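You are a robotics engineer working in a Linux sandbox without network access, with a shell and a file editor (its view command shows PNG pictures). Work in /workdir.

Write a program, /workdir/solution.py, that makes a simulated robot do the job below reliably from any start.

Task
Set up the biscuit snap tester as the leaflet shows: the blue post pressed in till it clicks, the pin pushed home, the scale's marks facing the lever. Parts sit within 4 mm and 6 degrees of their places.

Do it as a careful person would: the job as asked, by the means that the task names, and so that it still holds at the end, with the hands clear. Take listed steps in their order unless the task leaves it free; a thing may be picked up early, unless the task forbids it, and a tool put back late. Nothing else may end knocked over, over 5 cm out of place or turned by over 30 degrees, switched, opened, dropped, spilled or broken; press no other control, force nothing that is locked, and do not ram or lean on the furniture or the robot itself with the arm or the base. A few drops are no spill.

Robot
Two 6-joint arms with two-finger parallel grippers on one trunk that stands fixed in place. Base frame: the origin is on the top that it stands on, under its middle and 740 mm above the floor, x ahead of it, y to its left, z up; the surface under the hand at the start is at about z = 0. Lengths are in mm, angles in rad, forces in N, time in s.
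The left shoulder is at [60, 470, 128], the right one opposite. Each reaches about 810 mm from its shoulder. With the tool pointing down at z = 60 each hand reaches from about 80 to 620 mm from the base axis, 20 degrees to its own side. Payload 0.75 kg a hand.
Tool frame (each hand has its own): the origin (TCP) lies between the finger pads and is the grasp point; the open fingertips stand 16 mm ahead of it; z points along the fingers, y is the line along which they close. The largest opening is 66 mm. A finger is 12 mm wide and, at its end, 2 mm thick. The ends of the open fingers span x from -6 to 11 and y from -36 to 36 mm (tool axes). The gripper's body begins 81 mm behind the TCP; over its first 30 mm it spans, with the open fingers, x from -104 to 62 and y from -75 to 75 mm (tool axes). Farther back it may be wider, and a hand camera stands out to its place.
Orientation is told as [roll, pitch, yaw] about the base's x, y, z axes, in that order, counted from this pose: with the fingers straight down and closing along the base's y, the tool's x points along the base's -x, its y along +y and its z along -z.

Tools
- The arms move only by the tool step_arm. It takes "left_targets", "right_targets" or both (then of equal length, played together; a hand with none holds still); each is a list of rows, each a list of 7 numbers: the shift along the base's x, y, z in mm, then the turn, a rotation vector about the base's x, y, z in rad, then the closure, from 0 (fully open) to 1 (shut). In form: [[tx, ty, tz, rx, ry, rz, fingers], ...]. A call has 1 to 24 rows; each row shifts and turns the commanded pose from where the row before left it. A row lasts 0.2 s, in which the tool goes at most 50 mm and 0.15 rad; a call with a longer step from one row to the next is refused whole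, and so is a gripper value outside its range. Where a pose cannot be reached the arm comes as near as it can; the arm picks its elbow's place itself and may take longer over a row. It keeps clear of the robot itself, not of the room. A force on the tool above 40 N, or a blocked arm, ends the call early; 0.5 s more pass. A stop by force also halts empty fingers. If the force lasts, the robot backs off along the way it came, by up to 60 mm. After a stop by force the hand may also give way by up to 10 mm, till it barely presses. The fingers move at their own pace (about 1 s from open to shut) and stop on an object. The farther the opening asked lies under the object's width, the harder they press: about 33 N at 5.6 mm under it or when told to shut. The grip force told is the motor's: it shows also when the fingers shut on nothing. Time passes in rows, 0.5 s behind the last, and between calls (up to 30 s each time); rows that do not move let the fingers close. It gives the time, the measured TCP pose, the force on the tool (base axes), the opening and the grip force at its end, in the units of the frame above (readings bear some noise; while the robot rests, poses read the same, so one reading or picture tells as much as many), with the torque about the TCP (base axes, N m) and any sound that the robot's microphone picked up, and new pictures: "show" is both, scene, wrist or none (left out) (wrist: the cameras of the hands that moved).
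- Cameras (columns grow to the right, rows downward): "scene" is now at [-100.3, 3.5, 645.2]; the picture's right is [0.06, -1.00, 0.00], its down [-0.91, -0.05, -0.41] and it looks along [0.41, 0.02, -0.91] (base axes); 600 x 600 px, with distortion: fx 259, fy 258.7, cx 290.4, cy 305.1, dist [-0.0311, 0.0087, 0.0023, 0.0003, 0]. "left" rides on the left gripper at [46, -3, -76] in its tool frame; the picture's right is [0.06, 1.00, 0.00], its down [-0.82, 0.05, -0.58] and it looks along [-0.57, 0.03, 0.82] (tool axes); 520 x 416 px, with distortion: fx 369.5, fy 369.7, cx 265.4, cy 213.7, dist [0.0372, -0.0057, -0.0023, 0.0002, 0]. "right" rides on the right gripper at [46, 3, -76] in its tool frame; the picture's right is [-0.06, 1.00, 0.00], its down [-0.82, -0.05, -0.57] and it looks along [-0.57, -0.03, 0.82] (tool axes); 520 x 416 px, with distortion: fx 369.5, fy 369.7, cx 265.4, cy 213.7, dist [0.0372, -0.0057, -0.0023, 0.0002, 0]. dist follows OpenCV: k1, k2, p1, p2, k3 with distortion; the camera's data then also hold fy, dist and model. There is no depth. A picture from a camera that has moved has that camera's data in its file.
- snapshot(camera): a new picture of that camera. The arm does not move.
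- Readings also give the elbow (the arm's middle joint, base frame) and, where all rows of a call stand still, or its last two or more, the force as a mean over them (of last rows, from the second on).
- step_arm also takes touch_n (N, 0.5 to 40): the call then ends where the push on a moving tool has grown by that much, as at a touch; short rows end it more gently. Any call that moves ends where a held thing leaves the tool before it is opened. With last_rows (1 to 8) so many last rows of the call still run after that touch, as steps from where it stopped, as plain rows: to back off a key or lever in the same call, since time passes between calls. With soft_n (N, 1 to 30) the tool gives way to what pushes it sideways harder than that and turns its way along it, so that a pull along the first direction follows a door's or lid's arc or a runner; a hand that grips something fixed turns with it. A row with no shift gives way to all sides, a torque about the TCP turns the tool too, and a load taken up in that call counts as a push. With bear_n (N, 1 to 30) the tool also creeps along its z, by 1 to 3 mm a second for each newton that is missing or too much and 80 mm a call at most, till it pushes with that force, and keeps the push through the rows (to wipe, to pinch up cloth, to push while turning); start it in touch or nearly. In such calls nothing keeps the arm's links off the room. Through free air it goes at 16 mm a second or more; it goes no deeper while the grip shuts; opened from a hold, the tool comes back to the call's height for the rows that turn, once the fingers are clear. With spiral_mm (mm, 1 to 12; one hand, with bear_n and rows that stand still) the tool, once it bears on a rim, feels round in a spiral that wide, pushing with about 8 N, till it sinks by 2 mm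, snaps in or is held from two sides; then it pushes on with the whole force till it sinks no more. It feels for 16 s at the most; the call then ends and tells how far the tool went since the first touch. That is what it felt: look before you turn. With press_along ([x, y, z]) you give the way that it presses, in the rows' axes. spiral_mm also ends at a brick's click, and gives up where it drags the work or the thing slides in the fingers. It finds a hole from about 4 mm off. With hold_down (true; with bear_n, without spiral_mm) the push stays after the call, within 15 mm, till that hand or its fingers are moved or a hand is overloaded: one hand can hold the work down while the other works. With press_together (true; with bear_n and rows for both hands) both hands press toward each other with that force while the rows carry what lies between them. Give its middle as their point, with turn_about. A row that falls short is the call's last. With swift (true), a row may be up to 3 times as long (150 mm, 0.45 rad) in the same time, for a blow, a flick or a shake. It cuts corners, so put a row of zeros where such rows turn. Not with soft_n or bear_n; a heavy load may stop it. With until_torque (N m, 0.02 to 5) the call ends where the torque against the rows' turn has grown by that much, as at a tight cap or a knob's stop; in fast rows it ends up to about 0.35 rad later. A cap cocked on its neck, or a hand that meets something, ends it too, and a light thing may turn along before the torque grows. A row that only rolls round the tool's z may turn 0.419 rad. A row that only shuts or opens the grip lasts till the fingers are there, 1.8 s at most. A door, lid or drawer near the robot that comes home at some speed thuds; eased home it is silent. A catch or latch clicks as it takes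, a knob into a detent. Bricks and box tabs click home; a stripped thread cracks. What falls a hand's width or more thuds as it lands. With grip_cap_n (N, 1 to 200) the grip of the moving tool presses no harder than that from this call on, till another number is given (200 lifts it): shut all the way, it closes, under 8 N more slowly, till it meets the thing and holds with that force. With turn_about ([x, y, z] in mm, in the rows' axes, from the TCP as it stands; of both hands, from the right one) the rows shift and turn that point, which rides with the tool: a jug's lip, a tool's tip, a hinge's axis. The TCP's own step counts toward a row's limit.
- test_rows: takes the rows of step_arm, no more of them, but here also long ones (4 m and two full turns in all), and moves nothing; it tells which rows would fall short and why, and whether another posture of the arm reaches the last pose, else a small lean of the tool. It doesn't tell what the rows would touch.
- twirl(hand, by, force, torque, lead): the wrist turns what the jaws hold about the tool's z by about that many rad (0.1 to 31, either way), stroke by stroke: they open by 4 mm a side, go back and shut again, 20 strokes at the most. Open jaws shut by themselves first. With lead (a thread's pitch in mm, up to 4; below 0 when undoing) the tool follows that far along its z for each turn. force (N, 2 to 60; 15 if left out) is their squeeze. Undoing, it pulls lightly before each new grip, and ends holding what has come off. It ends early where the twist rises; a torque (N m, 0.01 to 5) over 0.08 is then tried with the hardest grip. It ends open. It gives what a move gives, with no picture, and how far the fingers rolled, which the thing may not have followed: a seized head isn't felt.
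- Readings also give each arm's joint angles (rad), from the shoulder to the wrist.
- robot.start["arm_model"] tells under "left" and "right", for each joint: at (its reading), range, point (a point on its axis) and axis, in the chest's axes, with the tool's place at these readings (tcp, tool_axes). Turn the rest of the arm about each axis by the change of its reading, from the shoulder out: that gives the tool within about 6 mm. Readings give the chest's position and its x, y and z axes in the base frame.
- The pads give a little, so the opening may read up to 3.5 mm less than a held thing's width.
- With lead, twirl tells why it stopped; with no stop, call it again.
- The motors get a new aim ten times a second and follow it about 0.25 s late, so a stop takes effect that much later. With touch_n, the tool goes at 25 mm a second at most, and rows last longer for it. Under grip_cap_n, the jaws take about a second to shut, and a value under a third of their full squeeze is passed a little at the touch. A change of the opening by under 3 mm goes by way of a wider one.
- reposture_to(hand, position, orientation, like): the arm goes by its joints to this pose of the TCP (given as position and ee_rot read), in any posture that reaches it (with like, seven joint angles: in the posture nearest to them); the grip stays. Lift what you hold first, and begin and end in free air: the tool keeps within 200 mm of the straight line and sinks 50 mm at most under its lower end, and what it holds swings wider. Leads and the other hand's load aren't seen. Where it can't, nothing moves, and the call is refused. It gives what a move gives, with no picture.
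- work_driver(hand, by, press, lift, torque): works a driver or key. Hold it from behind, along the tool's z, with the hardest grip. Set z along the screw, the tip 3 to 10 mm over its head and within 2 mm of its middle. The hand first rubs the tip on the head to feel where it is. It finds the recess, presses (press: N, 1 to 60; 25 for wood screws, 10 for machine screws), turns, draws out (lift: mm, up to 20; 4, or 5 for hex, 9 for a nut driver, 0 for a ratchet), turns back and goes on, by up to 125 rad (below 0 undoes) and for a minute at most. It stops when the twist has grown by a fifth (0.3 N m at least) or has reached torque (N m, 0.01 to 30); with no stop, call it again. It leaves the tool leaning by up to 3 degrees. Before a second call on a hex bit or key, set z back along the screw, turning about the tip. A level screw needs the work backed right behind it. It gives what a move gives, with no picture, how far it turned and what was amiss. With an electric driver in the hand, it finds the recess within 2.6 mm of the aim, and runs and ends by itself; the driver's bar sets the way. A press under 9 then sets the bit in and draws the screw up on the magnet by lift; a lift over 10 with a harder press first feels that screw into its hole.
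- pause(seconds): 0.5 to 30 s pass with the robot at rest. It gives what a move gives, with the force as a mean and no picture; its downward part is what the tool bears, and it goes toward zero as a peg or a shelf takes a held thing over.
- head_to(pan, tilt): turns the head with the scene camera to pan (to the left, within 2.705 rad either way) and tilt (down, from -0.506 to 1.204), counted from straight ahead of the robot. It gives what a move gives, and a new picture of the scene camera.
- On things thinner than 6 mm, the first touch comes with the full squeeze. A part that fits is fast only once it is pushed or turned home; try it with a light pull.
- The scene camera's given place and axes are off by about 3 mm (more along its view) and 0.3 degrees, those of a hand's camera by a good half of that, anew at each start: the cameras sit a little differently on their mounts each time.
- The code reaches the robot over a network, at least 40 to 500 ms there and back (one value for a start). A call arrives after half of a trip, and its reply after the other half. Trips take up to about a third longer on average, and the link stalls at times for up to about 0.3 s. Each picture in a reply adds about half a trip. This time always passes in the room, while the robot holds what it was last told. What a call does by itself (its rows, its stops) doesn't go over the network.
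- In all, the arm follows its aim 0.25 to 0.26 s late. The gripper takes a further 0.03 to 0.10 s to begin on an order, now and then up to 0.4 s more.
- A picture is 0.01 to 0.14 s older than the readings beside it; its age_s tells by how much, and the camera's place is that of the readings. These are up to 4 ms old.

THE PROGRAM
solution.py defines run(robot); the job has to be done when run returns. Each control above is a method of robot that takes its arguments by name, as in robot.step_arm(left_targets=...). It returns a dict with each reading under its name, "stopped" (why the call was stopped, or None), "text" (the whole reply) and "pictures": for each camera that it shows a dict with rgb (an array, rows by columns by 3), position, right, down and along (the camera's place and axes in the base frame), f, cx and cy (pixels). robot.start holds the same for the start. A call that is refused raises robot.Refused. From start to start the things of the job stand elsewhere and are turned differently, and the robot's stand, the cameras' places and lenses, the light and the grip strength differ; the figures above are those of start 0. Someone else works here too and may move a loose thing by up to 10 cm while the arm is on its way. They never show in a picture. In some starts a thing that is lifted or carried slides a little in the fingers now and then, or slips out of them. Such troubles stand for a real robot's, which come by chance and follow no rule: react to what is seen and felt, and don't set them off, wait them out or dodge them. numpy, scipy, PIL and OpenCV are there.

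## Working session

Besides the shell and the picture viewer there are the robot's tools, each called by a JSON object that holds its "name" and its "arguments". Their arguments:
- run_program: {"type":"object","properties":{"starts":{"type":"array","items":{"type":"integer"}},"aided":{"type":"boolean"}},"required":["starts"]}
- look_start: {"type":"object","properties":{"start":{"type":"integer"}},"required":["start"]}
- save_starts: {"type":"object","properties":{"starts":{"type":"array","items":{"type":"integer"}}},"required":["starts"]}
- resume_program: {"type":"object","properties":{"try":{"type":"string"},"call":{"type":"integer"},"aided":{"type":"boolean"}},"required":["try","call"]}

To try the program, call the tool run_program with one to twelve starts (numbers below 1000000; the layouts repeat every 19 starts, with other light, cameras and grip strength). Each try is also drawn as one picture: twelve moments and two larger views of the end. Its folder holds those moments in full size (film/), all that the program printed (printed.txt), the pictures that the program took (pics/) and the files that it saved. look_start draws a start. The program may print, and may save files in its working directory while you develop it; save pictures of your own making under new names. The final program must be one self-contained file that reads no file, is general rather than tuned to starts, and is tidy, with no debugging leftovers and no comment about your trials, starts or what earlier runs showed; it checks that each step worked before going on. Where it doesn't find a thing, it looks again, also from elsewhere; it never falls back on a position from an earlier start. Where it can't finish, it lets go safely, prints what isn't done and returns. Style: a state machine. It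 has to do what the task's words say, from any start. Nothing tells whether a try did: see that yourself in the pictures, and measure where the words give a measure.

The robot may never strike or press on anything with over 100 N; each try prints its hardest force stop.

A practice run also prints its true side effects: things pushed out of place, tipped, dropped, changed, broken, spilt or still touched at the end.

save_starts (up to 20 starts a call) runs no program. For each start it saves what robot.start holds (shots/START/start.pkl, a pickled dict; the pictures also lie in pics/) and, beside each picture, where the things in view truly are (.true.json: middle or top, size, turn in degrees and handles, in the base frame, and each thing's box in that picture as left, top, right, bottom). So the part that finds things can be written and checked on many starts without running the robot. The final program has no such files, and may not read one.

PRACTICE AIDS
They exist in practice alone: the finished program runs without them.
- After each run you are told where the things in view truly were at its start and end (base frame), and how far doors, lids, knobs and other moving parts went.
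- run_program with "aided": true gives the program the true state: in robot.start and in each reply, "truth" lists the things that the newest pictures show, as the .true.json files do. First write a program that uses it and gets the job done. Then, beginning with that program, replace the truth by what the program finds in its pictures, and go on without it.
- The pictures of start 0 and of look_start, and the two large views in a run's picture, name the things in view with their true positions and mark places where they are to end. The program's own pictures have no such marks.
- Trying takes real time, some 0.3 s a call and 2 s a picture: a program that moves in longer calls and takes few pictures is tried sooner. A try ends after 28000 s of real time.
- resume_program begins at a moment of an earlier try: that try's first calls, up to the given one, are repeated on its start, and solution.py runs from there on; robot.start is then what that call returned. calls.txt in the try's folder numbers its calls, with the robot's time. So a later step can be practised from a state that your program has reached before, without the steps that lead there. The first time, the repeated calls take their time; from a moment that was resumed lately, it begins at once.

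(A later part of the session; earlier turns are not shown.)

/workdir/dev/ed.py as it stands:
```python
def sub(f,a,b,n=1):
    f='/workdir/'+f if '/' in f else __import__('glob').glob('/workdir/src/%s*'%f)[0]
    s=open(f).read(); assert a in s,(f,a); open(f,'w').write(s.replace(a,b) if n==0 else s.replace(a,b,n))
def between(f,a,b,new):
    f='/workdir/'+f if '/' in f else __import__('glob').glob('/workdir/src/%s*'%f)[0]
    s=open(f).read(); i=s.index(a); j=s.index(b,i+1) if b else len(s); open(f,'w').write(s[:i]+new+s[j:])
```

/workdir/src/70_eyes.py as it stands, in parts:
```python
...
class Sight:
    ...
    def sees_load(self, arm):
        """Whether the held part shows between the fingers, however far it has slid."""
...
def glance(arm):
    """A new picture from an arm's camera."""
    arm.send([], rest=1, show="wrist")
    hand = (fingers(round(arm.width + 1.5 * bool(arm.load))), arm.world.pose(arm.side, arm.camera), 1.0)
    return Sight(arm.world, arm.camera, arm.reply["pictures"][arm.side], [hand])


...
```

```bash
cd /workdir && cat src/80_job.py
```

```text
# ---------------------------------------------------------------- the state machine

class State(Enum):
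    SURVEY = auto()
    CHOOSE = auto()
    CALIBRATE = auto()
    SEEK = auto()
    READ_SCALE = auto()
    APPROACH = auto()
    GRASP = auto()
    CARRY = auto()
    SET_DOWN = auto()
    FIT = auto()
    RELEASE = auto()
    CHECK = auto()
    PRESS_POST = auto()
    RECOVER = auto()
    FINISH = auto()
    END = auto()


class Job:
    """Each state is a method that returns the next state."""

    PLACES = np.array(list(product((110, 300, 490), range(-480, 481, 240), [0])))  # where to look for lost things
    MOST_TRIES, MOST_UPSETS, MOST_PRESSES = 16, 20, 3

    def __init__(self, robot):
        self.robot, self.world = robot, World()
        self.arms = [Arm(robot, self.world, side) for side in ("left", "right")]
        self.planner = Planner(self.world, self.arms)
        self.done, self.doubtful, self.arm, self.move = [], [], self.arms[0], None
        self.goal = self.step = STEPS[0]  # the step that is due, and the one whose part is being handled
        self.places = sorted(self.PLACES, key=lambda place: norm(place - self.PLACES.mean(0)))
        self.surveyed = self.scale_read = False
        self.tries = self.misfits = self.upsets = self.presses = 0

    def run(self, state=State.SURVEY):
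        while state is not State.END:
            try:
                state = getattr(self, state.name.lower())()
            except (Stopped, self.robot.Refused):
                self.upsets += 1
                state = State.RECOVER if self.upsets <= self.MOST_UPSETS else State.FINISH

    @property
    def part(self):
        return self.step.part

    def use(self, arm):
        """Gives one arm the table, and parks the other."""
        self.arm = self.arms[arm is self.arms[0]]
        self.arm.park()
        self.arm = arm

    def view(self, point, distance, lean=-10, unlike=()):
        """Picks the nearer arm that can look at a point, and returns its pose for that; None if neither can."""
        for arm in sorted(self.arms, key=lambda arm: norm(arm.chain.shoulder - point) - 150 * (arm is self.arm)):
            tool = viewpoint(arm, point, distance, lean, unlike)
            if tool is not None:
                self.use(arm)
                return tool
        return None

    def lose(self, name):
        """Starts a search for a thing, outward from where it was last. The head is not asked twice about a part."""
        self.surveyed, self.scale_read = name in self.world.strayed, self.scale_read and name != "scale"
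        self.world.lose(name)
        last = self.world.middle(name) * (1, 1, 0)
        self.places = [last] + sorted(self.PLACES, key=lambda place: norm(place - last))
        return State.SEEK

    def search(self, sight):
        search = Search(sight)
        for name in THINGS:
            if name in self.world.missing and search.find(name) and name in self.world.strayed:
                sight.sees_turned(name)

    def rise(self, tool):
        """How far a tool must go up from around the part till its fingertips are over it."""
        top = carry(self.world.pose(self.part), SHAPES[kind_of(self.part)].point)[:, 2].max()
        return max(top - lowest(tool, hand_balls(66)), 0)

    def lookout(self, tool):
        """The tool raised and drawn back, so that the camera has the whole part in view."""
        tool = withdrawn(tool, self.rise(tool) + 28)
        camera = carry(tool, self.world.pose(self.arm.camera, self.arm.side)[:3, 3])
        middle = self.world.middle(self.part)
        if self.part == "lever":
            middle = np.r_[tool[:2, 3], middle[2]]
        ray, back = tool[:3, :3] @ rot(-22 * DEG * Y) @ Z, unit(np.cross(Z, tool[:3, 1]))
        aimed = camera + ray * (middle[2] - camera[2]) / ray[2]
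        tools = [pose(back * way) @ tool for way in np.linspace(np.clip((middle - aimed) @ back, 0, 110), 0, 6)]
        return tools[np.minimum(self.arm.gaps([self.arm.solve(T) for T in tools], [self.part]), 12).argmax()]

    def opening(self, tool):
        """As wide an opening around the part as the things beside it allow."""
        width = self.move.hold.width
        balls = hand_balls(width + 4)
        to_table = max(lowest(tool, balls), 1) / (abs(tool[2, 1]) + 0.01)
        room = min(self.world.room(tool, balls, [self.part], 12.0), to_table)
        return min(width + 2 * np.clip(room + 1, 3.5, 10), 66)

    def holding(self):
        return max(self.move.hold.width - 5, 1.5) < self.arm.width < self.move.hold.width + 2.5

    def put_back(self):
        """Sends the part back to the table for a new start; where its hold allows no spot, to its seat once more."""
        self.move.spot = self.planner.parking(self.move)
        self.tries += self.move.spot is None
        return State.FINISH if self.move.spot is None and self.tries >= self.MOST_TRIES else State.CARRY

    def survey(self):
        """Looks over the table with the head, the arms out of the way."""
        for self.arm in self.arms:
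            self.arm.park()
        for pan in (0, 0.5, -0.5):
            if self.world.missing:
                self.search(overview(self.robot, self.world, pan, 1.0))
        self.surveyed = True
        return State.CHOOSE

    def choose(self):
        """Plans the next move of the first part that is not yet in its place."""
        if self.world.missing - {"leaflet"} and self.places:
            return State.SEEK
        if "pivot" in self.done and not self.world.clicked:
            return State.PRESS_POST if self.presses < self.MOST_PRESSES and self.world.known("pivot") else State.FINISH
        step = next((step for step in STEPS if step.part not in self.done), None)
        if step is None:
            return State.FINISH
        if step is not self.goal:
            self.tries = self.misfits = 0
        self.goal = self.step = step
        if not (self.world.known(self.part) and self.world.known(step.host)) or self.tries >= self.MOST_TRIES:
            return State.FINISH
        if self.part == "scale" and not self.scale_read:
            return State.READ_SCALE
        self.move = self.planner.plan(step)
        if self.move is None:
            self.tries += 3
            return self.lose(self.part)
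        self.step = self.move.step
        self.use(self.move.arm)
        return State.APPROACH if self.arm.calibrated else State.CALIBRATE

    def calibrate(self):
        """Learns the camera's mount from the fingers, and the errors of the joints from a large thing."""
        arm, world, ways, good = self.arm, self.world, [], 0
        for name, lean in product(("base", "holder"), (-15, 10, 0)):
            tool = viewpoint(arm, world.pose(name)[:3, 3], 290, lean, ways) if world.known(name) and good < 2 else None
            if tool is None:
                continue
            ways.append(tool[:3, 0])
            arm.travel(tool, margin=35)
            sight = glance(arm)
            found = match(sight.picture, fingers(66), world.pose(arm.side, arm.camera), spread(2, 0.2))
            if found.score > 0.6:
                sight.trust(arm.side, found)
            good += sight.see_laden(name, world.riders(name), least=0.72)
        arm.calibrated = good > 0
        if arm.calibrated:
            return State.CHOOSE
        self.tries += 3
        world.missing.add("base")
        return State.SURVEY if self.tries < self.MOST_TRIES else State.FINISH

    def seek(self):
        """Looks for what is missing with a hand's camera, at one more place."""
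        tool = self.view(self.places[0], 280, -15)
        if tool is not None:
            if not self.arm.calibrated:
                return State.CALIBRATE
            self.arm.travel(tool)
            self.search(glance(self.arm))
        self.places.pop(0)
        return State.SURVEY if self.world.missing - {"leaflet"} and not self.surveyed else State.CHOOSE

    def read_scale(self):
        """Finds out which side of the scale bears the marks."""
        world, T = self.world, self.world.pose("scale")
        tool = self.view(world.middle("scale"), 220, 5, [T[:3, 0], -T[:3, 0]] + [self.arm.pose[:3, 0]] * self.tries)
        if tool is None:
            return State.FINISH
        if not self.arm.calibrated:
            return State.CALIBRATE
        self.arm.travel(tool)
        self.tries += 1
        sight = glance(self.arm)
        if not sight.see("scale", 4 * SHOVE):
            return self.lose("scale")
        band = sight.sees_band()
        self.scale_read = band is not None
        if self.scale_read and band != (world.pose(self.arm.camera, "scale")[1, 3] < 0):
            world.local["scale"] = world.local["scale"] @ turn(np.pi * Z)
        return State.CHOOSE

    def approach(self):
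        """Looks at the part and its neighbours from close by, and plans again with what shows."""
        arm, world, cradle = self.arm, self.world, self.world.parent[self.part]
        self.tries += 1
        for _ in range(2):
            arm.travel(self.lookout(world.pose(self.part) @ self.move.hold.T))
            sight = glance(arm)
            in_place = cradle not in CRADLES or sight.see_laden(cradle, world.riders(cradle))
            sight.sees_turned(self.part)
            if not sight.see(self.part, spread((8, 8, 0.3), (0.3, 0.3, 12))):
                return self.lose(self.part if in_place or self.tries > 2 else cradle)
            for name in set(world.things([self.part, cradle, *self.done])) & set(THINGS):
                if norm(world.middle(name) - world.middle(self.part)) < 90 + SHAPES[kind_of(name)].radius:
                    sight.see(name, least=0.75)
            before, self.move = self.move.hold.T, self.planner.plan(self.goal, arm)
            if self.move is None or self.move.arm is not arm or self.move.step is not self.step:
                return State.CHOOSE
            if norm(offset(self.move.hold.T, before)[3:]) < 25 * DEG:
                break
        return State.GRASP

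    def grasp(self):
        """Lowers the fingers around the part, centres them by sight, shuts them and lifts."""
        arm, world, hold = self.arm, self.world, self.move.hold
        tool = world.pose(self.part) @ hold.T
        inside = hold.width < 4  # a finger in the cup goes in along its own length
        above, opening = withdrawn(tool, self.rise(tool) + 10, inside), self.opening(tool)
        arm.closure = 1 - opening / 66
        arm.glide(raised(above, 6))
        arm.trim(PADS, above @ PADS, (3, 1.5, 5, 2, 3, 2), tries=3)
        arm.glide(withdrawn(tool, 5, inside), pace=0.5)
        sight = glance(arm)
        if not sight.sees_turned(self.part) and sight.see(self.part, SHOVE):
            arm.trim(PADS, world.pose(self.part) @ hold.T @ PADS, (0.9, 0.6, 0.8, 1.0, 2.0, 1.2))
            arm.shut(12 if self.part == "biscuit" else 200)
            if self.holding():
                arm.load = self.part
                world.strayed.discard(self.part)
                world.attach(self.part, arm.side)
                world.loosen(self.part, about(PADS[:3, 3] - arm.held[:3, 3], spread((0.5, 0.7, 0.4), (1.2, 1.0, 1.5))))
                if Fitting(arm, self.step).engaged():
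                    self.move.spot = None
                    return State.FIT
                arm.glide(raised(arm.pose, 22), pace=0.4)
                return State.CARRY
            arm.open(opening)
            self.planner.shun(arm, tool)
        arm.glide(above)
        arm.closure = 0.0
        return State.CHOOSE

    def carry(self):
        """Takes the part to just before its seat or spot, and looks how it lies in the fingers."""
        arm, world, fitting, final = self.arm, self.world, Fitting(self.arm, self.step), self.move.spot is None
        place, hold = fitting.seat if final else self.move.spot, self.move.hold
        costs = self.planner.costs(self.part, [place], [hold], self.step if final else None)
        twin = KINDS[kind_of(self.part)].twins[costs[0, self.arms.index(arm)].argmin()]
        world.local[self.part], hold.T = world.local[self.part] @ inv(twin), twin @ hold.T
        arm.travel((fitting.before(self.step.depth + 22) if final else raised(place, 22)) @ inv(arm.held))
        if not self.holding():
            return State.RECOVER
        if not final:
            return State.SET_DOWN
        if fitting.look():
            return State.FIT
        self.lose("base")
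        return self.put_back()

    def set_down(self):
        """Lowers the part onto its spot till it sinks no more. One that does not show may touch down early."""
        arm, spot = self.arm, self.move.spot
        start = 5 if glance(arm).sees_load(arm) else 22
        arm.trim(arm.held, raised(spot, start), (2, 2, 2, 1.2, 1.2, 3), 4)
        for _ in range(start):
            height = self.world.pose(self.part)[2, 3] - spot[2, 3]
            arm.press(arm.held, raised(spot, np.clip(1, height - 5, height - 2)), -0.3 * Z)
            if height < 2 * start - 7.5 and self.world.pose(self.part)[2, 3] - spot[2, 3] > height - 1:
                break
        return State.RELEASE

    def fit(self):
        fitting = Fitting(self.arm, self.step)
        if fitting.run():
            return State.RELEASE
        fitting.back_out()
        fitting.look()
        return State.RELEASE if fitting.engaged(5) else self.put_back()

    def release(self):
        """Lets go and draws the hand back to where it sees the part."""
        arm = self.arm
        arm.ease(-3 * Z * (self.part == "pivot" and self.world.clicked))
        self.world.attach(self.part, None)
        arm.load = None
        arm.open(min(self.opening(arm.pose), self.move.hold.width + 14))
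        tool = arm.pose
        arm.glide(withdrawn(tool, self.rise(tool) + 12), pace=0.5)
        arm.closure = 0.0
        side = None
        if self.part == "lever":
            T = self.world.pose("lever")
            side = viewpoint(arm, carry(T, -90 * X), 190, 0, (T[:3, 0], -T[:3, 0]))
        arm.travel(self.lookout(tool) if side is None else side)
        return State.CHECK

    def check(self):
        """Looks whether the part stayed where it was put; in doubt, from a second side too."""
        arm, world, spot = self.arm, self.world, self.move.spot
        if spot is not None:
            world.stand(self.part, pose(offset(world.pose(self.part), spot)[:3] * (1, 1, 0)) @ spot, 2, 4)
            return State.CHOOSE if glance(arm).see(self.part, SHOVE, 6 * SHOVE) else self.lose(self.part)
        fitting, allowed = Fitting(arm, self.step), min(0.75 + 0.15 * self.misfits, 1)
        misfit = fitting.misfit()
        if misfit is None or (misfit > allowed and self.part not in ("lever", "pin")):
            tool = viewpoint(arm, world.middle(self.part), 190, 10, [arm.pose[:3, 0]])
            if tool is not None:
                arm.travel(tool)
                misfit = fitting.misfit()
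        if misfit is None:
            return self.lose(self.part)
        self.misfits += misfit >= allowed
        if misfit < allowed:
            self.done.append(self.part)
        elif misfit < 1.8 and self.misfits >= 5:
            self.done.append(self.part)
            self.doubtful.append(self.part)
        return State.CHOOSE

    def press_post(self):
        """Presses on the blue post with the shut fingers till its catch takes."""
        world, self.presses = self.world, self.presses + 1
        costs = self.planner.costs("pivot", [world.pose("pivot")], PRESSES)[0]
        if np.isinf(costs.min()):
            return State.FINISH
        a, twin, k = np.unravel_index(costs.argmin(), costs.shape)
        self.use(self.arms[a])
        arm, tool = self.arm, KINDS["pivot"].twins[twin] @ PRESSES[k].T
        if not arm.calibrated:
            return State.CALIBRATE
        arm.travel(raised(world.pose("pivot") @ tool, 40))
        sight = glance(arm)
        if not (sight.see("base", SHOVE) and sight.see("pivot", spread((1, 1, 8), 3))):
            return self.lose("base")
        top, arm.closure = world.pose("pivot") @ tool @ TIPS, 0.97
        arm.trim(TIPS, raised(top, 4), (2, 2, 2, 3, 3, 5), 4)
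        for force in (0.5, 2, 3, 4, 6, 9, 13):
            if not world.clicked:
                arm.press(TIPS, raised(top, min((arm.pose @ TIPS - top)[2, 3] - 3, 0)), -force * Z)
        arm.glide(raised(arm.pose, 30), pace=0.4)
        arm.closure = 0.0
        if world.clicked:
            world.put("pivot", "base", pose(SEATS["pivot"]), spread(0.4, 0.5))
            self.presses = 0
        return State.CHOOSE

    def recover(self):
        """After a stop or a lost grip: gets the hand free, then goes on from what it still holds."""
        arm, part = self.arm, self.arm.load
        self.planner.shun(arm, arm.pose if part or self.move is None else self.world.pose(self.part) @ self.move.hold.T)
        arm.ease()
        if part and self.holding():
            fitting = Fitting(arm, self.step)
            self.tries += 1
            if fitting.engaged(5):
                return State.RELEASE
            if fitting.engaged(-7):
                fitting.back_out()
            arm.glide(raised(arm.pose, 20), pace=0.4)
            return State.CARRY if self.tries % 3 else self.put_back()
        if part:
            self.world.attach(part, None)
            arm.load = None
        arm.open(arm.width + 10)
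        arm.glide(raised(arm.pose, max(120 - lowest(arm.pose, arm.balls()), 20)), pace=0.5)
        arm.closure = 0.0
        return self.lose(part) if part else State.CHOOSE

    def finish(self):
        """Lets go of any load on what lies under it, parks the arms and tells what is left."""
        for arm in self.arms:
            with suppress(Stopped, self.robot.Refused):
                if arm.load:
                    arm.send([arm.solve(raised(arm.pose, -lowest(arm.pose, arm.balls())))], pace=0.2, touch_n=12)
            with suppress(Stopped, self.robot.Refused):
                arm.load = None
                arm.open(arm.width + 10)
                arm.park()
        left = [step.part for step in STEPS if step.part not in self.done]
        left += [f"{part} (not quite in place)" for part in self.doubtful]
        if not self.world.clicked:
            left.append("the blue post's click")
        print("Not done: " + ", ".join(left) if left else "The tester is set up.")
        return State.END


def run(robot):
    Job(robot).run()
```

```bash
cd /workdir && cat src/78_fit.py src/70_eyes.py
```

```text
# ---------------------------------------------------------------- seating a part

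class Fitting:
    """The last millimetres of a step: the held part is lined up by sight and eased into its seat."""

    def __init__(self, arm, step):
        self.arm, self.world, self.step, self.kind = arm, arm.world, step, kind_of(step.part)

    @property
    def seat(self):
        return self.world.seat(self.step)

    def error(self, tip=np.eye(4)):
        """Where a frame on the part lies, and how it is turned, in the frame of the seat."""
        return offset(inv(self.seat) @ self.world.pose(self.step.part) @ tip, np.eye(4))

    def short(self):
        """How far the part still is from its seat, along its way in."""
        return -self.error()[:3] @ self.step.way

    def engaged(self, depth=-1.0):
        """Whether the part is this deep on its way in, so that it can only go on or back."""
        error = self.error()
        in_line = norm(np.cross(error[:3], self.step.way)) < 12 and norm(error[3:]) < 1
        return in_line and self.short() < self.step.depth - depth

    def bottom(self):
        """No part can be deeper than its seat: where it seems so, the belief is put right."""
        step, way = self.step, np.r_[self.step.way, 0, 0, 0]
        if self.short() < -0.5:
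            raised_part = nudge(self.world.pose(step.part, step.host), (self.short() + 0.5) * way)
            self.world.fuse(step.part, step.host, raised_part, 25 * np.outer(way, way))

    def misfit(self):
        """How far off its seat the part is seen, as a share of what is allowed; None if it does not show."""
        world, step, sight = self.world, self.step, glance(self.arm)
        loose = {"lever": X, "pin": Y}.get(step.part, 0 * X)  # the way in which nothing but the hand has placed it
        world.put(step.part, step.host, pose(step.seat + loose * self.error()[:3]), spread(0.5 + 2 * loose, 0.7))
        if step.host in ("lever", "carrier"):
            world.loosen("lever", spread(0.3, (0.3, 0.5, 0.3)))
        sight.see_laden("base", step.marks)
        if not sight.see(step.part, spread(3, 3), spread((4, 4, 12), 6)):
            return None
        self.bottom()
        error = self.error()
        return max(norm(error[:3]) / 4, norm(error[3:]) / (6 * DEG), -error[:3] @ loose / 2)

    def before(self, short, aside=(0, 0, 0)):
        return self.seat @ pose(aside - short * np.array(self.step.way))

    def look(self):
        """Whether the part shows in the fingers, and the tester where it is believed."""
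        sight = glance(self.arm)
        return all([sight.sees_load(self.arm), sight.see_laden("base", self.step.marks)])

    def line_up(self, short, tolerance, tries=6, aside=(0, 0, 0), tip=np.eye(4)):
        return self.arm.trim(self.arm.held @ tip, self.before(short, aside) @ tip, tolerance, tries)

    def go(self, wanted, tolerance, aside=(0, 0, 0), tip=np.eye(4), force=0.0):
        """Whether one stride takes the part on by a fair share of the wanted length."""
        start, push = self.short(), force * self.seat[:3, :3] @ self.step.way
        self.arm.stride(self.arm.held @ tip, self.before(start - wanted, aside) @ tip, tolerance, push)
        return start - self.short() > 0.3 * wanted

    def enter(self, stride, tolerance, patience, tip=np.eye(4)):
        """Whether the part gets past the first touch. It goes on only while in line, and feels round if stuck."""
        stalls, way = 0, np.array(self.step.way)
        for k in range(8 + 3 * patience):
            if self.engaged(4) or stalls > patience:
                break
            wiggle = 0.35 * max(stalls - 2, 0) * rot(2.2 * k * way) @ X
            share = ramp(norm(np.cross(self.error(tip)[:3], way)), 1.6 + self.engaged(2), 0.7)
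            went = self.go(share * (stride + 0.3 * min(stalls, 3)), tolerance, wiggle, tip)
            stalls = max(stalls + (share > 0.5) * (-1 if went else 1), 0)
        return self.engaged(3)

    def advance(self, short, stride, tolerance, aside=(0, 0, 0)):
        """Whether the part goes on to this distance from its seat, in strides and without force."""
        stalls = 0
        while self.short() > short + 1 and stalls < 3:
            left = self.short() - short
            went = self.go(min(stride, left, 0.6 * left + 0.7), tolerance, aside, force=0.3 * stalls)
            stalls = max(stalls - 0.5, 0) if went else stalls + 1
        return stalls < 3

    def back_out(self):
        self.arm.ease()
        way = self.seat[:3, :3] @ self.step.way
        for _ in range(8):
            left = self.step.depth + 7 - self.short()
            if left > 2:
                self.arm.press(np.eye(4), pose(-way * min(left, 12)) @ self.arm.pose)

    def run(self):
        """Whether the part went in far enough to let go of it."""
        way_in = {"biscuit": self.lay_biscuit, "lever": self.lay_lever, "pin": self.push_pin,
                  "large": self.thread, "medium": self.thread, "small": self.thread}.get(self.kind, self.plug)
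        for attempt in range(5 if way_in == self.plug else 3):
            if attempt or (way_in == self.plug and self.engaged()):
                self.back_out()
            if way_in(attempt):
                return True
            if self.step.host != "base" and not self.world.clicked:
                break
        return False

    def corners(self, slopes):
        """The corners toward which the arm can tilt the part; the one farthest from the camera is liked best."""
        ahead = -np.sign(carry(inv(self.seat), self.world.pose(self.arm.camera)[:3, 3]))
        ways = ahead * [(1, 1, 0), (1, -1, 0), (-1, 1, 0), (-1, -1, 0)]
        above = self.before(self.step.depth + 7)
        tools = [above @ turn(np.cross(Z, way * slopes)) @ inv(self.arm.held) for way in ways]
        strains = self.arm.chain.strain(np.array([self.arm.chain.tool(self.arm.solve(tool)) for tool in tools]))
        return ways[np.argsort(strains + (0, 0.4, 0.8, 0.9))[:max(np.isfinite(strains).sum(), 1)]]

    def plug(self, attempt):
        """The tilted part dips one corner into its pocket, slides to the pocket's corner and rights itself."""
        arm, depth, light = self.arm, self.step.depth, self.kind == "carrier"
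        foot, swing = (np.array([2.8, 2.8, 0]), 20) if light else (SHAPES[self.kind].high * (1, 1, 0), 0.5)
        slopes = np.minimum(np.where(foot < foot.max(), 1.75, 1.25) / (foot + 0.01), 9 * DEG)
        ways = self.corners(slopes)
        way = ways[max(attempt - 1, 0) % len(ways)]
        tip, inset, tilt = pose(way * foot), min(2.2, 0.4 * foot[:2].min()), np.cross(Z, way * slopes)

        def aim(inset, sunk, share=1.0):
            return self.seat @ tip @ pose((depth - sunk) * Z - inset * way, rot(share * tilt))

        def lean(goal, sideways, down):
            arm.press(arm.held @ tip, goal, self.seat[:3, :3] @ (sideways * way - down * Z) * (0.35 if light else 1))

        def sunk():
            return depth - self.error(tip)[2]

        def gaps():
            return (foot - self.error(tip)[:3] * way)[:2]

        arm.trim(arm.held @ tip, aim(inset, -7), (1.5, 1.5, 2, 1.2, 1.2, 2 * swing), 3)
        self.look()
        arm.trim(arm.held @ tip, aim(inset, -3), (0.9, 0.9, 1.5, 1.2, 1.2, swing), 5)
        for down in (0.3, 1):
            if sunk() < min(1.6, 0.2 * foot[:2].min()):
                lean(aim(inset, 3.5), 0, down)
        for sideways in (0.5, 1.2):
            if gaps().max() > 0.2 and gaps().min() > -1.2:
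                lean(aim(-0.5, 3.5), sideways, 1.2)
        if gaps().min() < -1.2 and sunk() < 0.8:
            return False
        for k in range(6):
            deeper = min(sunk() + 3, depth)
            lean(aim(-0.5, deeper, min(ramp(deeper, 9, 2), ramp(k, 3, 0))), 0.8 * ramp(sunk(), 8, 3), 1 + 0.6 * k)
            if self.short() < 0.8 + light or (k >= 2 and sunk() < 2.5):
                break
        for down in (2, 3, 0):
            self.look()
            if sunk() < 3 or not down or (self.short() < 1.2 + light and norm(self.error()[3:5]) < 2.5 * DEG):
                break
            lean(aim(0, depth, 0), 0, down)
        if self.short() > depth - 5 or norm(self.error()[3:5]) > 4 * DEG:
            return False
        for force in (6, 10, 14, 18):
            if self.kind == "pivot" and not self.world.clicked:
                arm.press(arm.held, self.seat, -force * Z)
        return True

    def lay_biscuit(self, _):
        self.line_up(self.step.depth + 5, (1, 1.5, 2, 1.5, 2, 1.5), 3)
        self.look()
        self.line_up(self.step.depth + 2, (0.6, 1, 1.2, 1, 2, 0.8))
        self.line_up(1, (0.9, 1.5, 1, 1.2, 3, 1.2), 3)
        return self.short() < 4

    def lay_lever(self, _):
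        """The lever sinks into the slots with its counterweight well clear of the post, then slides up to it."""
        if not self.engaged(12):
            aside, tolerance = (-5, 0, 0), (1, 0.6, 1, 1.2, 0.6, 0.3)
            self.line_up(self.step.depth + 8, (2, 1, 2, 1.5, 1, 0.6), 3, aside)
            self.look()
            self.line_up(self.step.depth + 4, (1.5, 0.6, 1.5, 1.2, 0.7, 0.3), 6, aside)
            if not self.advance(12, 6, tolerance, aside):
                return False
            self.look()
            self.advance(1.5, 6, tolerance, aside)
        stalls = 0
        for _ in range(7):
            start = self.error()[0]
            if abs(start) < 0.6 or stalls > 1:
                break
            wanted = np.clip(-start, -2.2, 2.2)
            self.arm.press(self.arm.held, self.before(min(self.short(), 1.5), X * (start + wanted)))
            stalls += (self.error()[0] - start) / wanted < 0.3
        return self.short() < 6

    def push_pin(self, _):
        """The pin bears slightly down on the post, so as not to lift it, and is wiggled where it sticks."""
        tip, stalls = pose(38 * Y), 0
        if not self.engaged(4):
            self.line_up(self.step.depth + 8, (1, 2, 1, 1, 10, 1), 4, tip=tip)
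            self.look()
            self.line_up(self.step.depth + 2.5, (0.6, 1.5, 0.5, 0.8, 10, 0.8), 7, tip=tip)
            if not self.enter(3, (0.6, 1, 0.5, 1.3, 10, 1.3), 2, tip):
                return False
        while self.short() > 0.5 and stalls < (7 if self.short() > 2 else 2) and self.world.clicked:
            wiggle, inside = 0.7 * bool(stalls) * rot(2.2 * stalls * Y) @ X, pose((19 + self.short() / 2) * Y)
            stride = min(6, 0.7 * self.short() + 1.2)
            went = self.go(stride, (0.6, 1, 0.5, 0.9, 10, 0.9), wiggle - 0.3 * Z, inside, 0.4 * stalls)
            stalls = 0 if went else stalls + 1
        self.look()
        return self.short() < 11

    def thread(self, _):
        """A push on the lever's end would pull the blue post out, so a weight feels its way in short strides."""
        tolerance = (0.6, 0.6, 0.8, 1.8, 1.8, 25)
        if not self.engaged(4):
            self.line_up(self.step.depth + 7, (1.2, 1.2, 2, 1.5, 1.5, 15), 3)
            self.look()
            self.line_up(self.step.depth + 2.5, (0.6, 0.6, 1.5, 1.5, 1.5, 15))
            if not self.enter(1.7, tolerance, 5):
                return False
        self.advance(0.5, 4, tolerance)
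        return self.short() < 6
# ---------------------------------------------------------------- looking with the hands

SLIP = spread((2, 0.5, 3), (1.2, 6, 1.2))  # how a part may slide in the fingers
SHOVE = spread((4, 4, 0.1), (0.1, 0.1, 2))  # how a thing on the table may have been pushed
RATTLE = spread((0.1, 0.1, 0.02), 0.05)  # how a seated part may shift between two looks


class Sight:
    """One picture, in which known things are looked for near their believed places."""

    FINE, COARSE = spread(0.12, 0.12), spread(0.7, 0.4)  # how far one thing's match is trusted, and a group's

    def __init__(self, world, camera, data, screens=()):
        self.world, self.camera, self.picture, self.fixed = world, camera, Picture(data), list(screens)

    def screens(self, names, shape, T):
        """The other things that may hide some of a shape."""
        target, found = carry(T, shape.middle), list(self.fixed)
        for other in self.world.things([*names, "mast"]):
            screen, place = SHAPES[kind_of(other)], self.world.pose(other, self.camera)
            shares = np.linspace(0.05, 1, 20)
            if (screen.distance(carry(inv(place), shares[:, None] * target)) < shares * shape.radius + 10).any():
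                found.append((screen, place, 0.5))
        return found

    def find(self, name, riders, slack=0):
        """The best match of a thing; slack (its parent's axes) widens the search."""
        axes = np.kron(np.eye(2), self.world.pose(self.world.parent[name], self.camera)[:3, :3])
        cov = 2 * self.world.doubt(name, self.camera) + spread(0.4, 0.2) + axes @ (slack * np.ones((6, 6))) @ axes.T
        shape, T = self.world.laden(name, riders), self.world.pose(name, self.camera)
        return match(self.picture, shape, T, cov, self.screens([name, *riders], shape, T))

    def trust(self, name, found, floor=FINE):
        floor = about(found.T[:3, :3] @ found.outline.local.mean(0), floor)
        if name == "lever" and abs(inv(found.T)[1, 3]) < 30:  # its place along its length shows only from the side
            floor[:3, :3] += 100 * np.outer(found.T[:3, 0], found.T[:3, 0])
        soften = np.linalg.inv(np.eye(6) + found.information @ floor)
        self.world.fuse(name, self.camera, found.T, soften @ found.information, soften @ found.pull)
        self.world.settle(name)

    def see(self, name, *slacks, least=0.45, riders=()):
        """Whether a thing shows where it is believed, or else within ever wider slacks. What shows is taken in."""
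        found, moved = self.find(name, riders), 0
        for k, slack in enumerate(slacks):
            if found.merit < 0.9 - 0.1 * (k + bool(riders)):
                other = self.find(name, riders, slack)
                if other.merit > max(found.merit + 0.04 * (k + 1), 0.55) and other.support > found.support:
                    found, moved = other, slack
        good = found.merit > least and found.length > 60
        if good:
            self.world.loosen(name, moved)
            self.trust(name, found, self.COARSE if riders else self.FINE)
        return good

    def see_laden(self, name, riders, least=0.45):
        """Whether a thing shows with the parts on it. They are first found as one, then each by itself."""
        if not self.see(name, SHOVE, least=least, riders=riders):
            return False
        for other in riders:
            self.world.loosen(other, RATTLE)
        for other in (*riders, name) if riders else ():
            found = self.find(other, ())
            if found.merit > 0.6 and found.length > 60 and found.surprise < 12:
                self.trust(other, found)
            elif found.length > 250 and other != name:
                self.see(other, spread(1, 1.5), least=0.72)
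        return True

    def prefers(self, name, poses, slack=0):
        """Whether a part shows better near another of these poses than near the first. If so, that one is believed."""
        votes = []
        for T in poses:
            self.world.local[name] = T
            found = self.find(name, (), slack)
            votes.append(max(found.merit - 0.4, 0) * found.length * (0.9 if votes else 1))
        self.world.local[name] = poses[np.argmax(votes)]
        return np.argmax(votes) > 0

    def sees_turned(self, name):
        """Whether a tumbled part turns out to lie in another of the poses that look much the same."""
        world, kind = self.world, kind_of(name)
        if kind not in LIKENESSES or world.parent[name] or (name not in world.strayed and world.pose(name)[2, 2] > 0.7):
            return False
        middle = SHAPES[kind].middle
        return self.prefers(name, world.pose(name) @ pose(middle) @ LIKENESSES[kind] @ pose(-middle))

    def sees_load(self, arm):
        """Whether the held part shows between the fingers, however far it has slid."""
        held, slip = arm.held, about(PADS[:3, 3] - arm.held[:3, 3], SLIP)
        if self.see(arm.load, slip, 7 * slip, least=0.65):
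            return True
        slides = [pose((x, 0, z)) @ held for z, x in product((0, 10, 20, 30), (0, -14, 14))]
        if self.prefers(arm.load, slides, 4 * slip) and self.see(arm.load, 4 * slip, least=0.68):
            return True
        self.world.local[arm.load] = held
        return self.see(arm.load, slip, least=0.48)

    def sees_band(self):
        """Whether the scale's side that is turned to the camera bears the red band; None if it shows too little."""
        T = self.world.pose("scale", self.camera)
        eye = inv(T)[:3, 3]
        points = carry(T, RED_BAND * (1, -np.sign(eye[1]), 1))
        for screen, place, grow in self.screens(["scale"], SHAPES["scale"], T):
            points = points[~screen.hides(inv(place)[:3, 3], carry(inv(place), points), grow)]
        pixels = self.picture.project(points)
        pixels = pixels[self.picture.within(pixels)]
        if len(pixels) < 9 or abs(unit(eye - RED_BAND.mean(0))[1]) < 0.25:
            return None
        return sample(self.picture.colour("red", True), pixels[None]).mean() > 0.3


def overview(robot, world, pan, tilt):
    """A new picture from the head's camera."""
    data = robot.head_to(pan=pan, tilt=tilt)["pictures"]["scene"]
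    world.drive["head"] = camera_pose(data)
    return Sight(world, "scene", data)


def glance(arm):
    """A new picture from an arm's camera."""
    arm.send([], rest=1, show="wrist")
    hand = (fingers(round(arm.width + 1.5 * bool(arm.load))), arm.world.pose(arm.side, arm.camera), 1.0)
    return Sight(arm.world, arm.camera, arm.reply["pictures"][arm.side], [hand])


def viewpoint(arm, point, distance, lean=-10, unlike=()):
    """A free tool pose from which the camera looks at a point, not from certain directions; None if there is none."""
    spot = arm.world.pose(arm.camera, arm.side)[:3, 3] + distance * rot(-30 * DEG * Y) @ Z
    yaws, leans = np.array(list(product(range(0, 360, 15), range(-25, 30, 10)))).T
    tools = np.array([pose(point, rot(Z * a * DEG) @ DOWN @ rot(-Y * b * DEG)) @ pose(-spot)
                      for a, b in zip(yaws, leans)])
    cost = arm.chain.strain(tools) + ((leans - lean) / 25) ** 2 + 0.2 * norm(arm.chain.joints(tools) - arm.q)
    cost += np.where(np.minimum(arm.world.room(tools, arm.balls()), lowest(tools, arm.balls())) > 25, 0, np.inf)
    cost += sum(3 * ramp(tools[:, :3, 0] @ way, 0.2, 1) for way in unlike)
    return tools[cost.argmin()] if np.isfinite(cost.min()) else None
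```

```bash
cd /workdir && cat src/50_arm.py; cat dev/build.py
```

```text
# ---------------------------------------------------------------- moving an arm

class Stopped(Exception):
    """A move ended early."""


def lead(leads, step):
    """Each joint's lead for a step; one that is to stay still is ordered midway between its two leads."""
    return np.where(step > 1e-4, leads[1], np.where(step < -1e-4, leads[0], leads.mean(0)))


def weigh(goal, tolerance):
    """The matrix that turns an offset into shares of the tolerances (mm, degrees) along a goal's axes."""
    return np.kron(np.eye(2), goal[:3, :3].T) / (np.array(tolerance) * (1, 1, 1, DEG, DEG, DEG))[:, None]


class Arm:
    """An arm with its hand and camera. Its joints sag and stick, so each is ordered past its goal by a lead."""

    # The leads (mrad) for turning back and for turning forth: a fixed share, then a share for each metre of the lever
    # that the elbow, the wrist and the tool have on a joint.
    LEADS = np.array([
        [(-2.4, -12, -6, -1.8, -3, -2.5), (0, -43, 0, 0, 0, 0), (0, -32, -30, 0, 0, 0), (0, -17, 4, -50, -35, 0)],
        [(2.4, 8, 6, 1.8, 3.5, 2.5), (0, -3, 0, 0, 0, 0), (0, -14, -15, 0, 0, 0), (0, -12, -5, -50, -35, 0)]])
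    STIFFNESS = np.array([50, 105, 120, 35, 30, 8]) * 1000  # N mm for each rad beyond it
    JOLT = np.array([0.7, 1.5, 1.5, 1, 1.2, 1]) / 1000  # the error of a small step
    CREEP = 0.12  # the pace of small steps
    SLANT = (1.5, 1.0, 1.0, 3.5, 2.0, 3.5)  # degrees by which a joint's reading may be off
    FLEX = spread(0.5, 0.25)  # what posture and load add to that
    SUBSETS = np.array(list(product((False, True), repeat=6))[1:])

    def __init__(self, robot, world, side):
        self.robot, self.world, self.side, self.camera = robot, world, side, side + " camera"
        self.sign = 1 if side == "left" else -1
        self.chain = Chain((60, 470 * self.sign, 128))
        self.nodes = [f"{side} joint {k}" for k in range(6)] + [side + " palm"]
        doubts = [spread(0.2, 0.1 + axis * slant) for axis, slant in zip(Chain.AXES, self.SLANT)] + [spread(1.5, 0.2)]
        for node, parent, link, cov in zip(self.nodes, [None] + self.nodes, self.chain.links, doubts):
            world.put(node, parent, link, cov)
        world.loosen(self.nodes[0], spread(5, 0.3))
        world.put(side, self.nodes[-1], np.eye(4), self.FLEX)
        world.put("stand " + side, None, pose(self.chain.shoulder * (1, 1, 0)), spread(0, 0))
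        self.aim, self.aim_known = self.read_pose(robot.start), False
        self.q = self.order = self.chain.joints(self.aim)
        self.learnt = np.zeros((2, 6))
        self.closure, self.load, self.calibrated, self.parked = 0.0, None, False, False
        self.take(robot.start)
        mount = inv(self.read_pose(robot.start)) @ camera_pose(robot.start["pictures"][side])
        world.put(self.camera, side, mount, spread(2, 0.2))

    def read_pose(self, reply):
        axes = Rotation.from_euler("xyz", reply[self.side + "_ee_rot"]).as_matrix()
        return pose(reply[self.side + "_position"], axes @ DOWN)

    def read_joints(self, reply):
        """The joint angles that best suit both the read angles and the read pose."""
        T = self.read_pose(reply)
        q = self.chain.joints(T)
        angles = np.delete(reply[self.side + "_joint angles"], 2) * np.where([1, 0, 0, 1, 0, 1], -self.sign, 1)
        J = self.jacobian(T[:3, 3], q) / np.repeat([130, 1.4], 3)[:, None]
        return q + np.linalg.solve(J.T @ J + np.eye(6), angles - q) if norm(angles - q) < 0.05 else angles

    def take(self, reply):
        q = self.read_joints(reply)
        self.world.fade(self.side, np.exp(-0.01 - 1.5 * norm(q - self.q)), self.FLEX)
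        self.q, self.reply, self.width = q, reply, reply[self.side + "_width"]
        self.world.hear(reply.get("heard"))
        for node, axis, angle in zip(self.nodes, Chain.AXES, q):
            self.world.drive[node] = turn(axis * angle)

    @property
    def pose(self):
        return self.world.pose(self.side)

    @property
    def held(self):
        return self.world.pose(self.load, self.side)

    def frames(self, q):
        """Where the joints and the tool truly are at the joint readings q."""
        links = [self.world.local[node] for node in self.nodes]
        return self.chain.frames(q, links[:-1] + [links[-1] @ self.world.local[self.side]])

    def solve(self, goal):
        """The joint readings at which the tool truly is at the goal, or nearest to it."""
        q = self.chain.nearest(goal)
        for _ in range(3):
            q = self.chain.nearest(goal @ inv(self.frames(q)[-1]) @ self.chain.tool(q))
        return q

    def jacobian(self, point, q=None):
        axes = [(T[:3, :3] @ axis, T[:3, 3]) for T, axis in zip(self.frames(self.q if q is None else q), Chain.AXES)]
        return np.array([np.r_[np.cross(axis, point - origin), axis] for axis, origin in axes]).T

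    def balls(self):
        """Balls in the tool frame that cover the hand and its load."""
        balls = hand_balls(round(self.width))
        if self.load:
            extra = part_balls(kind_of(self.load))
            balls = np.r_[balls, np.c_[carry(self.held, extra[:, :3]), extra[:, 3]]]
        return balls

    def rows(self, orders, pace):
        """Joint orders as rows of tool steps, rounded as the robot takes them, and the aim that they end in."""
        rows, aim = [], self.aim
        for start, end in zip([self.order] + orders, orders):
            tools = [self.chain.tool(q) for q in np.linspace(start, end, 9)]
            steps = np.array([offset(b, a) for a, b in zip(tools, tools[1:])])
            count = int(8 * max(norm(steps[:, :3]).max() / 42, norm(steps[:, 3:]).max() / 0.135) / pace) + 1
            for q in np.linspace(start, end, count + 1)[1:]:
                step = offset(self.chain.tool(q), aim)
                step = np.r_[step[:3].round(1), step[3:].round(4)]
                rows.append([*step.tolist(), self.closure])
                aim = nudge(aim, step)
        return rows, aim

    def reaches(self, tool):
        """Whether the robot lets the hand come down to a pose near its own body."""
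        if self.chain.body_room(tool) > 40:
            return True
        rows, _ = self.rows([self.solve(raised(tool, height)) for height in (150, 50, -5)], pace=3)
        return len(rows) <= 24 and "fall short" not in self.robot.test_rows(**{self.side + "_targets": rows})["text"]

    def send(self, orders, pace=1.0, rest=2, **options):
        rows, self.aim = self.rows(orders, pace)
        rows += [[0.0] * 6 + [self.closure]] * rest
        self.order = [self.order, *orders][-1]
        for first in range(0, len(rows), 24):
            self.take(self.robot.step_arm(**{self.side + "_targets": rows[first:first + 24]}, **options))
            if self.reply["stopped"]:
                self.order, self.aim, self.aim_known = self.q, self.chain.tool(self.q), False
                raise Stopped
            astray = first + 24 >= len(rows) and np.abs(self.order - self.q).max() > 0.25
            if astray or "out of reach" in self.reply["text"]:
                self.aim_at(self.q)
                raise Stopped

    def aim_at(self, q):
        """Orders joint angles near the present ones by their pose, so that the arm's aim is known exactly."""
        self.order, self.aim = q, self.chain.tool(q)
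        with suppress(self.robot.Refused):
            self.take(self.robot.reposture_to(
                hand=self.side, position=self.aim[:3, 3].tolist(), like=list(self.reply[self.side + "_joint angles"]),
                orientation=Rotation.from_matrix(self.aim[:3, :3] @ DOWN).as_euler("xyz").tolist()))
            self.aim_known = True

    def leads(self, q):
        """How far the order must be off the readings q for each joint to turn back, and to turn forth."""
        frames = self.frames(q)
        levers = [-self.jacobian(frames[k][:3, 3], q)[2] for k in (2, 3, 6)]
        usual = (self.LEADS * np.r_[np.ones((1, 6)), np.array(levers) / 1000]).sum(1) / 1000
        return usual + self.learnt - WEIGHTS.get(self.load, 0) * levers[2] / self.STIFFNESS

    def follow(self, path, pace=1.0):
        """Goes through joint readings."""
        path, self.parked = [self.q] + list(path), False
        orders = []
        for start, end in zip(path, path[1:]):
            ahead = start + lead(self.leads(start), end - start)
            if np.abs(ahead - (orders[-1] if orders else self.order)).max() > 0.004:
                orders.append(ahead)
            orders.append(end + lead(self.leads(end), end - start))
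        self.send(orders, pace)

    def learn(self, wanted, moved):
        """After a small step in free air, what is left between order and reading renews the leads."""
        misses = np.clip(self.order - self.q - self.leads(self.q), -0.02, 0.02)
        for side, way in enumerate((-1, 1)):
            went = moved * way > np.where(wanted * way > 1e-4, 0.001, 0.004)
            self.learnt[side] += 0.3 * misses[side] * (went | (misses[side] * way > 0))
        self.learnt = np.clip(self.learnt, -0.02, 0.02)

    def glide(self, *goals, pace=1.0):
        """Takes the tool through poses along straight lines."""
        path = []
        for start, goal in zip((self.pose,) + goals, goals):
            step = offset(goal, start)
            count = int(norm(step[:3]) / 40) + 1
            path += [self.solve(nudge(start, step * (k + 1) / count)) for k in range(count)]
        self.follow(path, pace)

    def give(self, point, force):
        """How much farther the joints must be ordered to lean on a point with a force."""
        return self.jacobian(point)[:3].T @ force / self.STIFFNESS

    def press(self, tip, goal, force=0 * Z):
        """Takes a frame that rides on the tool slowly to a goal, and leans on it there with a force."""
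        self.follow([self.solve(goal @ inv(tip)) + self.give(goal[:3, 3], force)], self.CREEP)

    def stride(self, tip, goal, tolerance, force=0 * Z):
        """Takes one small step that brings a frame on the tool nearer to a goal, and returns the step that was meant.

        A joint is left still where the others can do its work within the tolerances (mm, degrees; the goal's axes).
        """
        T, weights, leads, options = self.pose @ tip, weigh(goal, tolerance), self.leads(self.q), []
        error, J = weights @ offset(goal, T), weights @ self.jacobian(T[:3, 3])
        for used in self.SUBSETS:
            step = np.zeros(6)
            step[used] = np.linalg.solve(J[:, used].T @ J[:, used] + 30 * np.eye(used.sum()), J[:, used].T @ error)
            step = used * (np.clip(self.q + step, Chain.LOW - Chain.SPARE, Chain.HIGH + Chain.SPARE) - self.q)
            jolt = used * np.hypot(self.JOLT, 0.08 * (self.q + lead(leads, step) - self.order))
            options.append((norm(error - J @ step) ** 2 + 0.5 * ((J * jolt) ** 2).sum(), step))
        step = min(options, key=lambda option: option[0])[1]
        self.follow([self.q + step + (step != 0) * self.give(T[:3, 3], force)], self.CREEP)
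        return step

    def trim(self, tip, goal, tolerance, tries=6):
        """Whether a frame on the tool comes to a goal in free air, within tolerances."""
        for left in range(tries, -1, -1):
            there = np.abs(weigh(goal, tolerance) @ offset(goal, self.pose @ tip)).max() < 1
            if there or not left:
                return there
            start = self.q
            wanted = self.stride(tip, goal, tolerance)
            self.learn(wanted, self.q - start)

    def open(self, width):
        self.closure = float(np.clip(1 - width / 66, 0, 1))
        self.send([], rest=3)

    def shut(self, force):
        self.closure = 1.0
        self.send([], rest=4, grip_cap_n=force)

    def ease(self, force=0 * Z):
        """Takes all strain but this force off the joints."""
        self.send([self.q + self.leads(self.q).mean(0) + self.give(self.pose[:3, 3], force)], rest=0)

    def gaps(self, path, skip):
        """For joint readings along a path, how near the arm, the hand and its load come to anything."""
        frames = np.array([self.frames(q) for q in path])
        forearm = np.array([(0, 0, z, 35) for z in range(-240, 0, 60)])
        return np.min([self.world.room(frames[:, -1], self.balls(), skip), lowest(frames[:, -1], self.balls()),
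                       self.world.room(frames[:, 3], forearm, skip), self.chain.body_room(frames[:, -1])], 0)

    def travel(self, goal, margin=24):
        """Goes to a pose in free air: up, across and down. A load goes no higher than the things on the way ask for."""
        least = 30 if self.load or norm(offset(goal, self.pose)[:2]) < 120 else 130
        skip, balls, best = [self.load, "stand " + self.side], self.balls(), None
        for pull, height in sorted(product((0, 70, 150), range(least, 300, 25)), key=sum):
            ends = [pose(max(height - lowest(T, balls), 0) * Z) @ T for T in (self.pose, goal)]
            inward = [unit(self.chain.wrist(T) * (1, 1, 0)) * np.clip(norm(self.chain.wrist(T)[:2]) - 230, 0, pull)
                      for T in ends]
            corners = [self.q] + [self.solve(pose(-way) @ T) for T, way in zip(ends, inward)] + [self.solve(goal)]
            path = np.concatenate([np.linspace(a, b, int(np.abs(b - a).max() / 0.06) + 2)
                                   for a, b in zip(corners, corners[1:])])
            gaps = self.gaps(path, skip)
            gone = np.cumsum(np.r_[0, norm(np.diff([self.chain.tool(q)[:3, 3] for q in path], axis=0))])
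            asked = np.minimum(margin, np.minimum(gaps[0] + 0.25 * gone, gaps[-1] + 0.25 * (gone[-1] - gone)) - 4)
            if best is None or (gaps - asked).min() > best[0] + 1:
                best = (gaps - asked).min(), corners
            if best[0] >= -1:
                break
        corners = best[1]
        self.follow([b for a, b, c in zip(corners, corners[1:], corners[2:]) if min(norm(b - a), norm(c - b)) > 0.02]
                    + corners[-1:])
        if not self.aim_known:
            self.aim_at(self.order)

    def park(self):
        if not self.parked:
            self.aim_known = False
            self.travel(pose((280, 490 * self.sign, 250), DOWN))
            self.parked = True


"""build.py [final] [truth] [resume=RUN:CALL] -> solution.py"""
import glob,sys,pickle,base64,zlib
s=''.join(open(f).read() for f in sorted(glob.glob('/workdir/src/*.py')))
if 'final' not in sys.argv:
    opt={a:True for a in sys.argv[1:] if '=' not in a}
    for a in sys.argv:
        if a.startswith('resume='):
            run,call=a[7:].split(':'); n,name,b=[x for x in pickle.load(open(glob.glob(f'/workdir/runs/{run}/states.pkl')[0],'rb')) if x[0]==int(call)][0]
            arm=max(pickle.loads(b)['arms'],key=lambda x:x['reply']['clock'])
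            opt.setdefault('multi',[]).append(dict(n=n,name=name,state=base64.b64encode(zlib.compress(b)).decode(),clock=arm['reply']['clock'])); print(run,n,name,arm['reply']['clock'])
    s+='\nOPT=%r\n'%opt+open('/workdir/dev/foot.py').read()
    for a in sys.argv:
        if a.startswith('extra='): s+=open(a[6:]).read()
compile(s,'solution.py','exec'); open('/workdir/solution.py','w').write(s); print(len(s.split('\n')),'lines')
```

```bash
cd /workdir && export OMP_NUM_THREADS=1 OPENBLAS_NUM_THREADS=1 && cat > /tmp/e16.py <<'E'
import sys; sys.path.insert(0,'/workdir/dev')
from ed import *
sub('80','start = 5 if glance(arm).sees_load(arm) else 22','start, near = (5, 2.5) if glance(arm).sees_load(arm) else (22, 35)')
sub('80','if height < 2 * start - 7.5 and','if height < near and')
E
python3 /tmp/e16.py; awk 'length>120{print FILENAME": "FNR}' src/*.py; python3 dev/build.py truth && timeout 500 python3 dev/fake.py 7 2>&1 | tail -8; python3 dev/build.py
```

```text
2418 lines
The tester is set up.
calls 478 pics 95 sim 880.1000000000449 cpu 39 real 38
2418 lines
```

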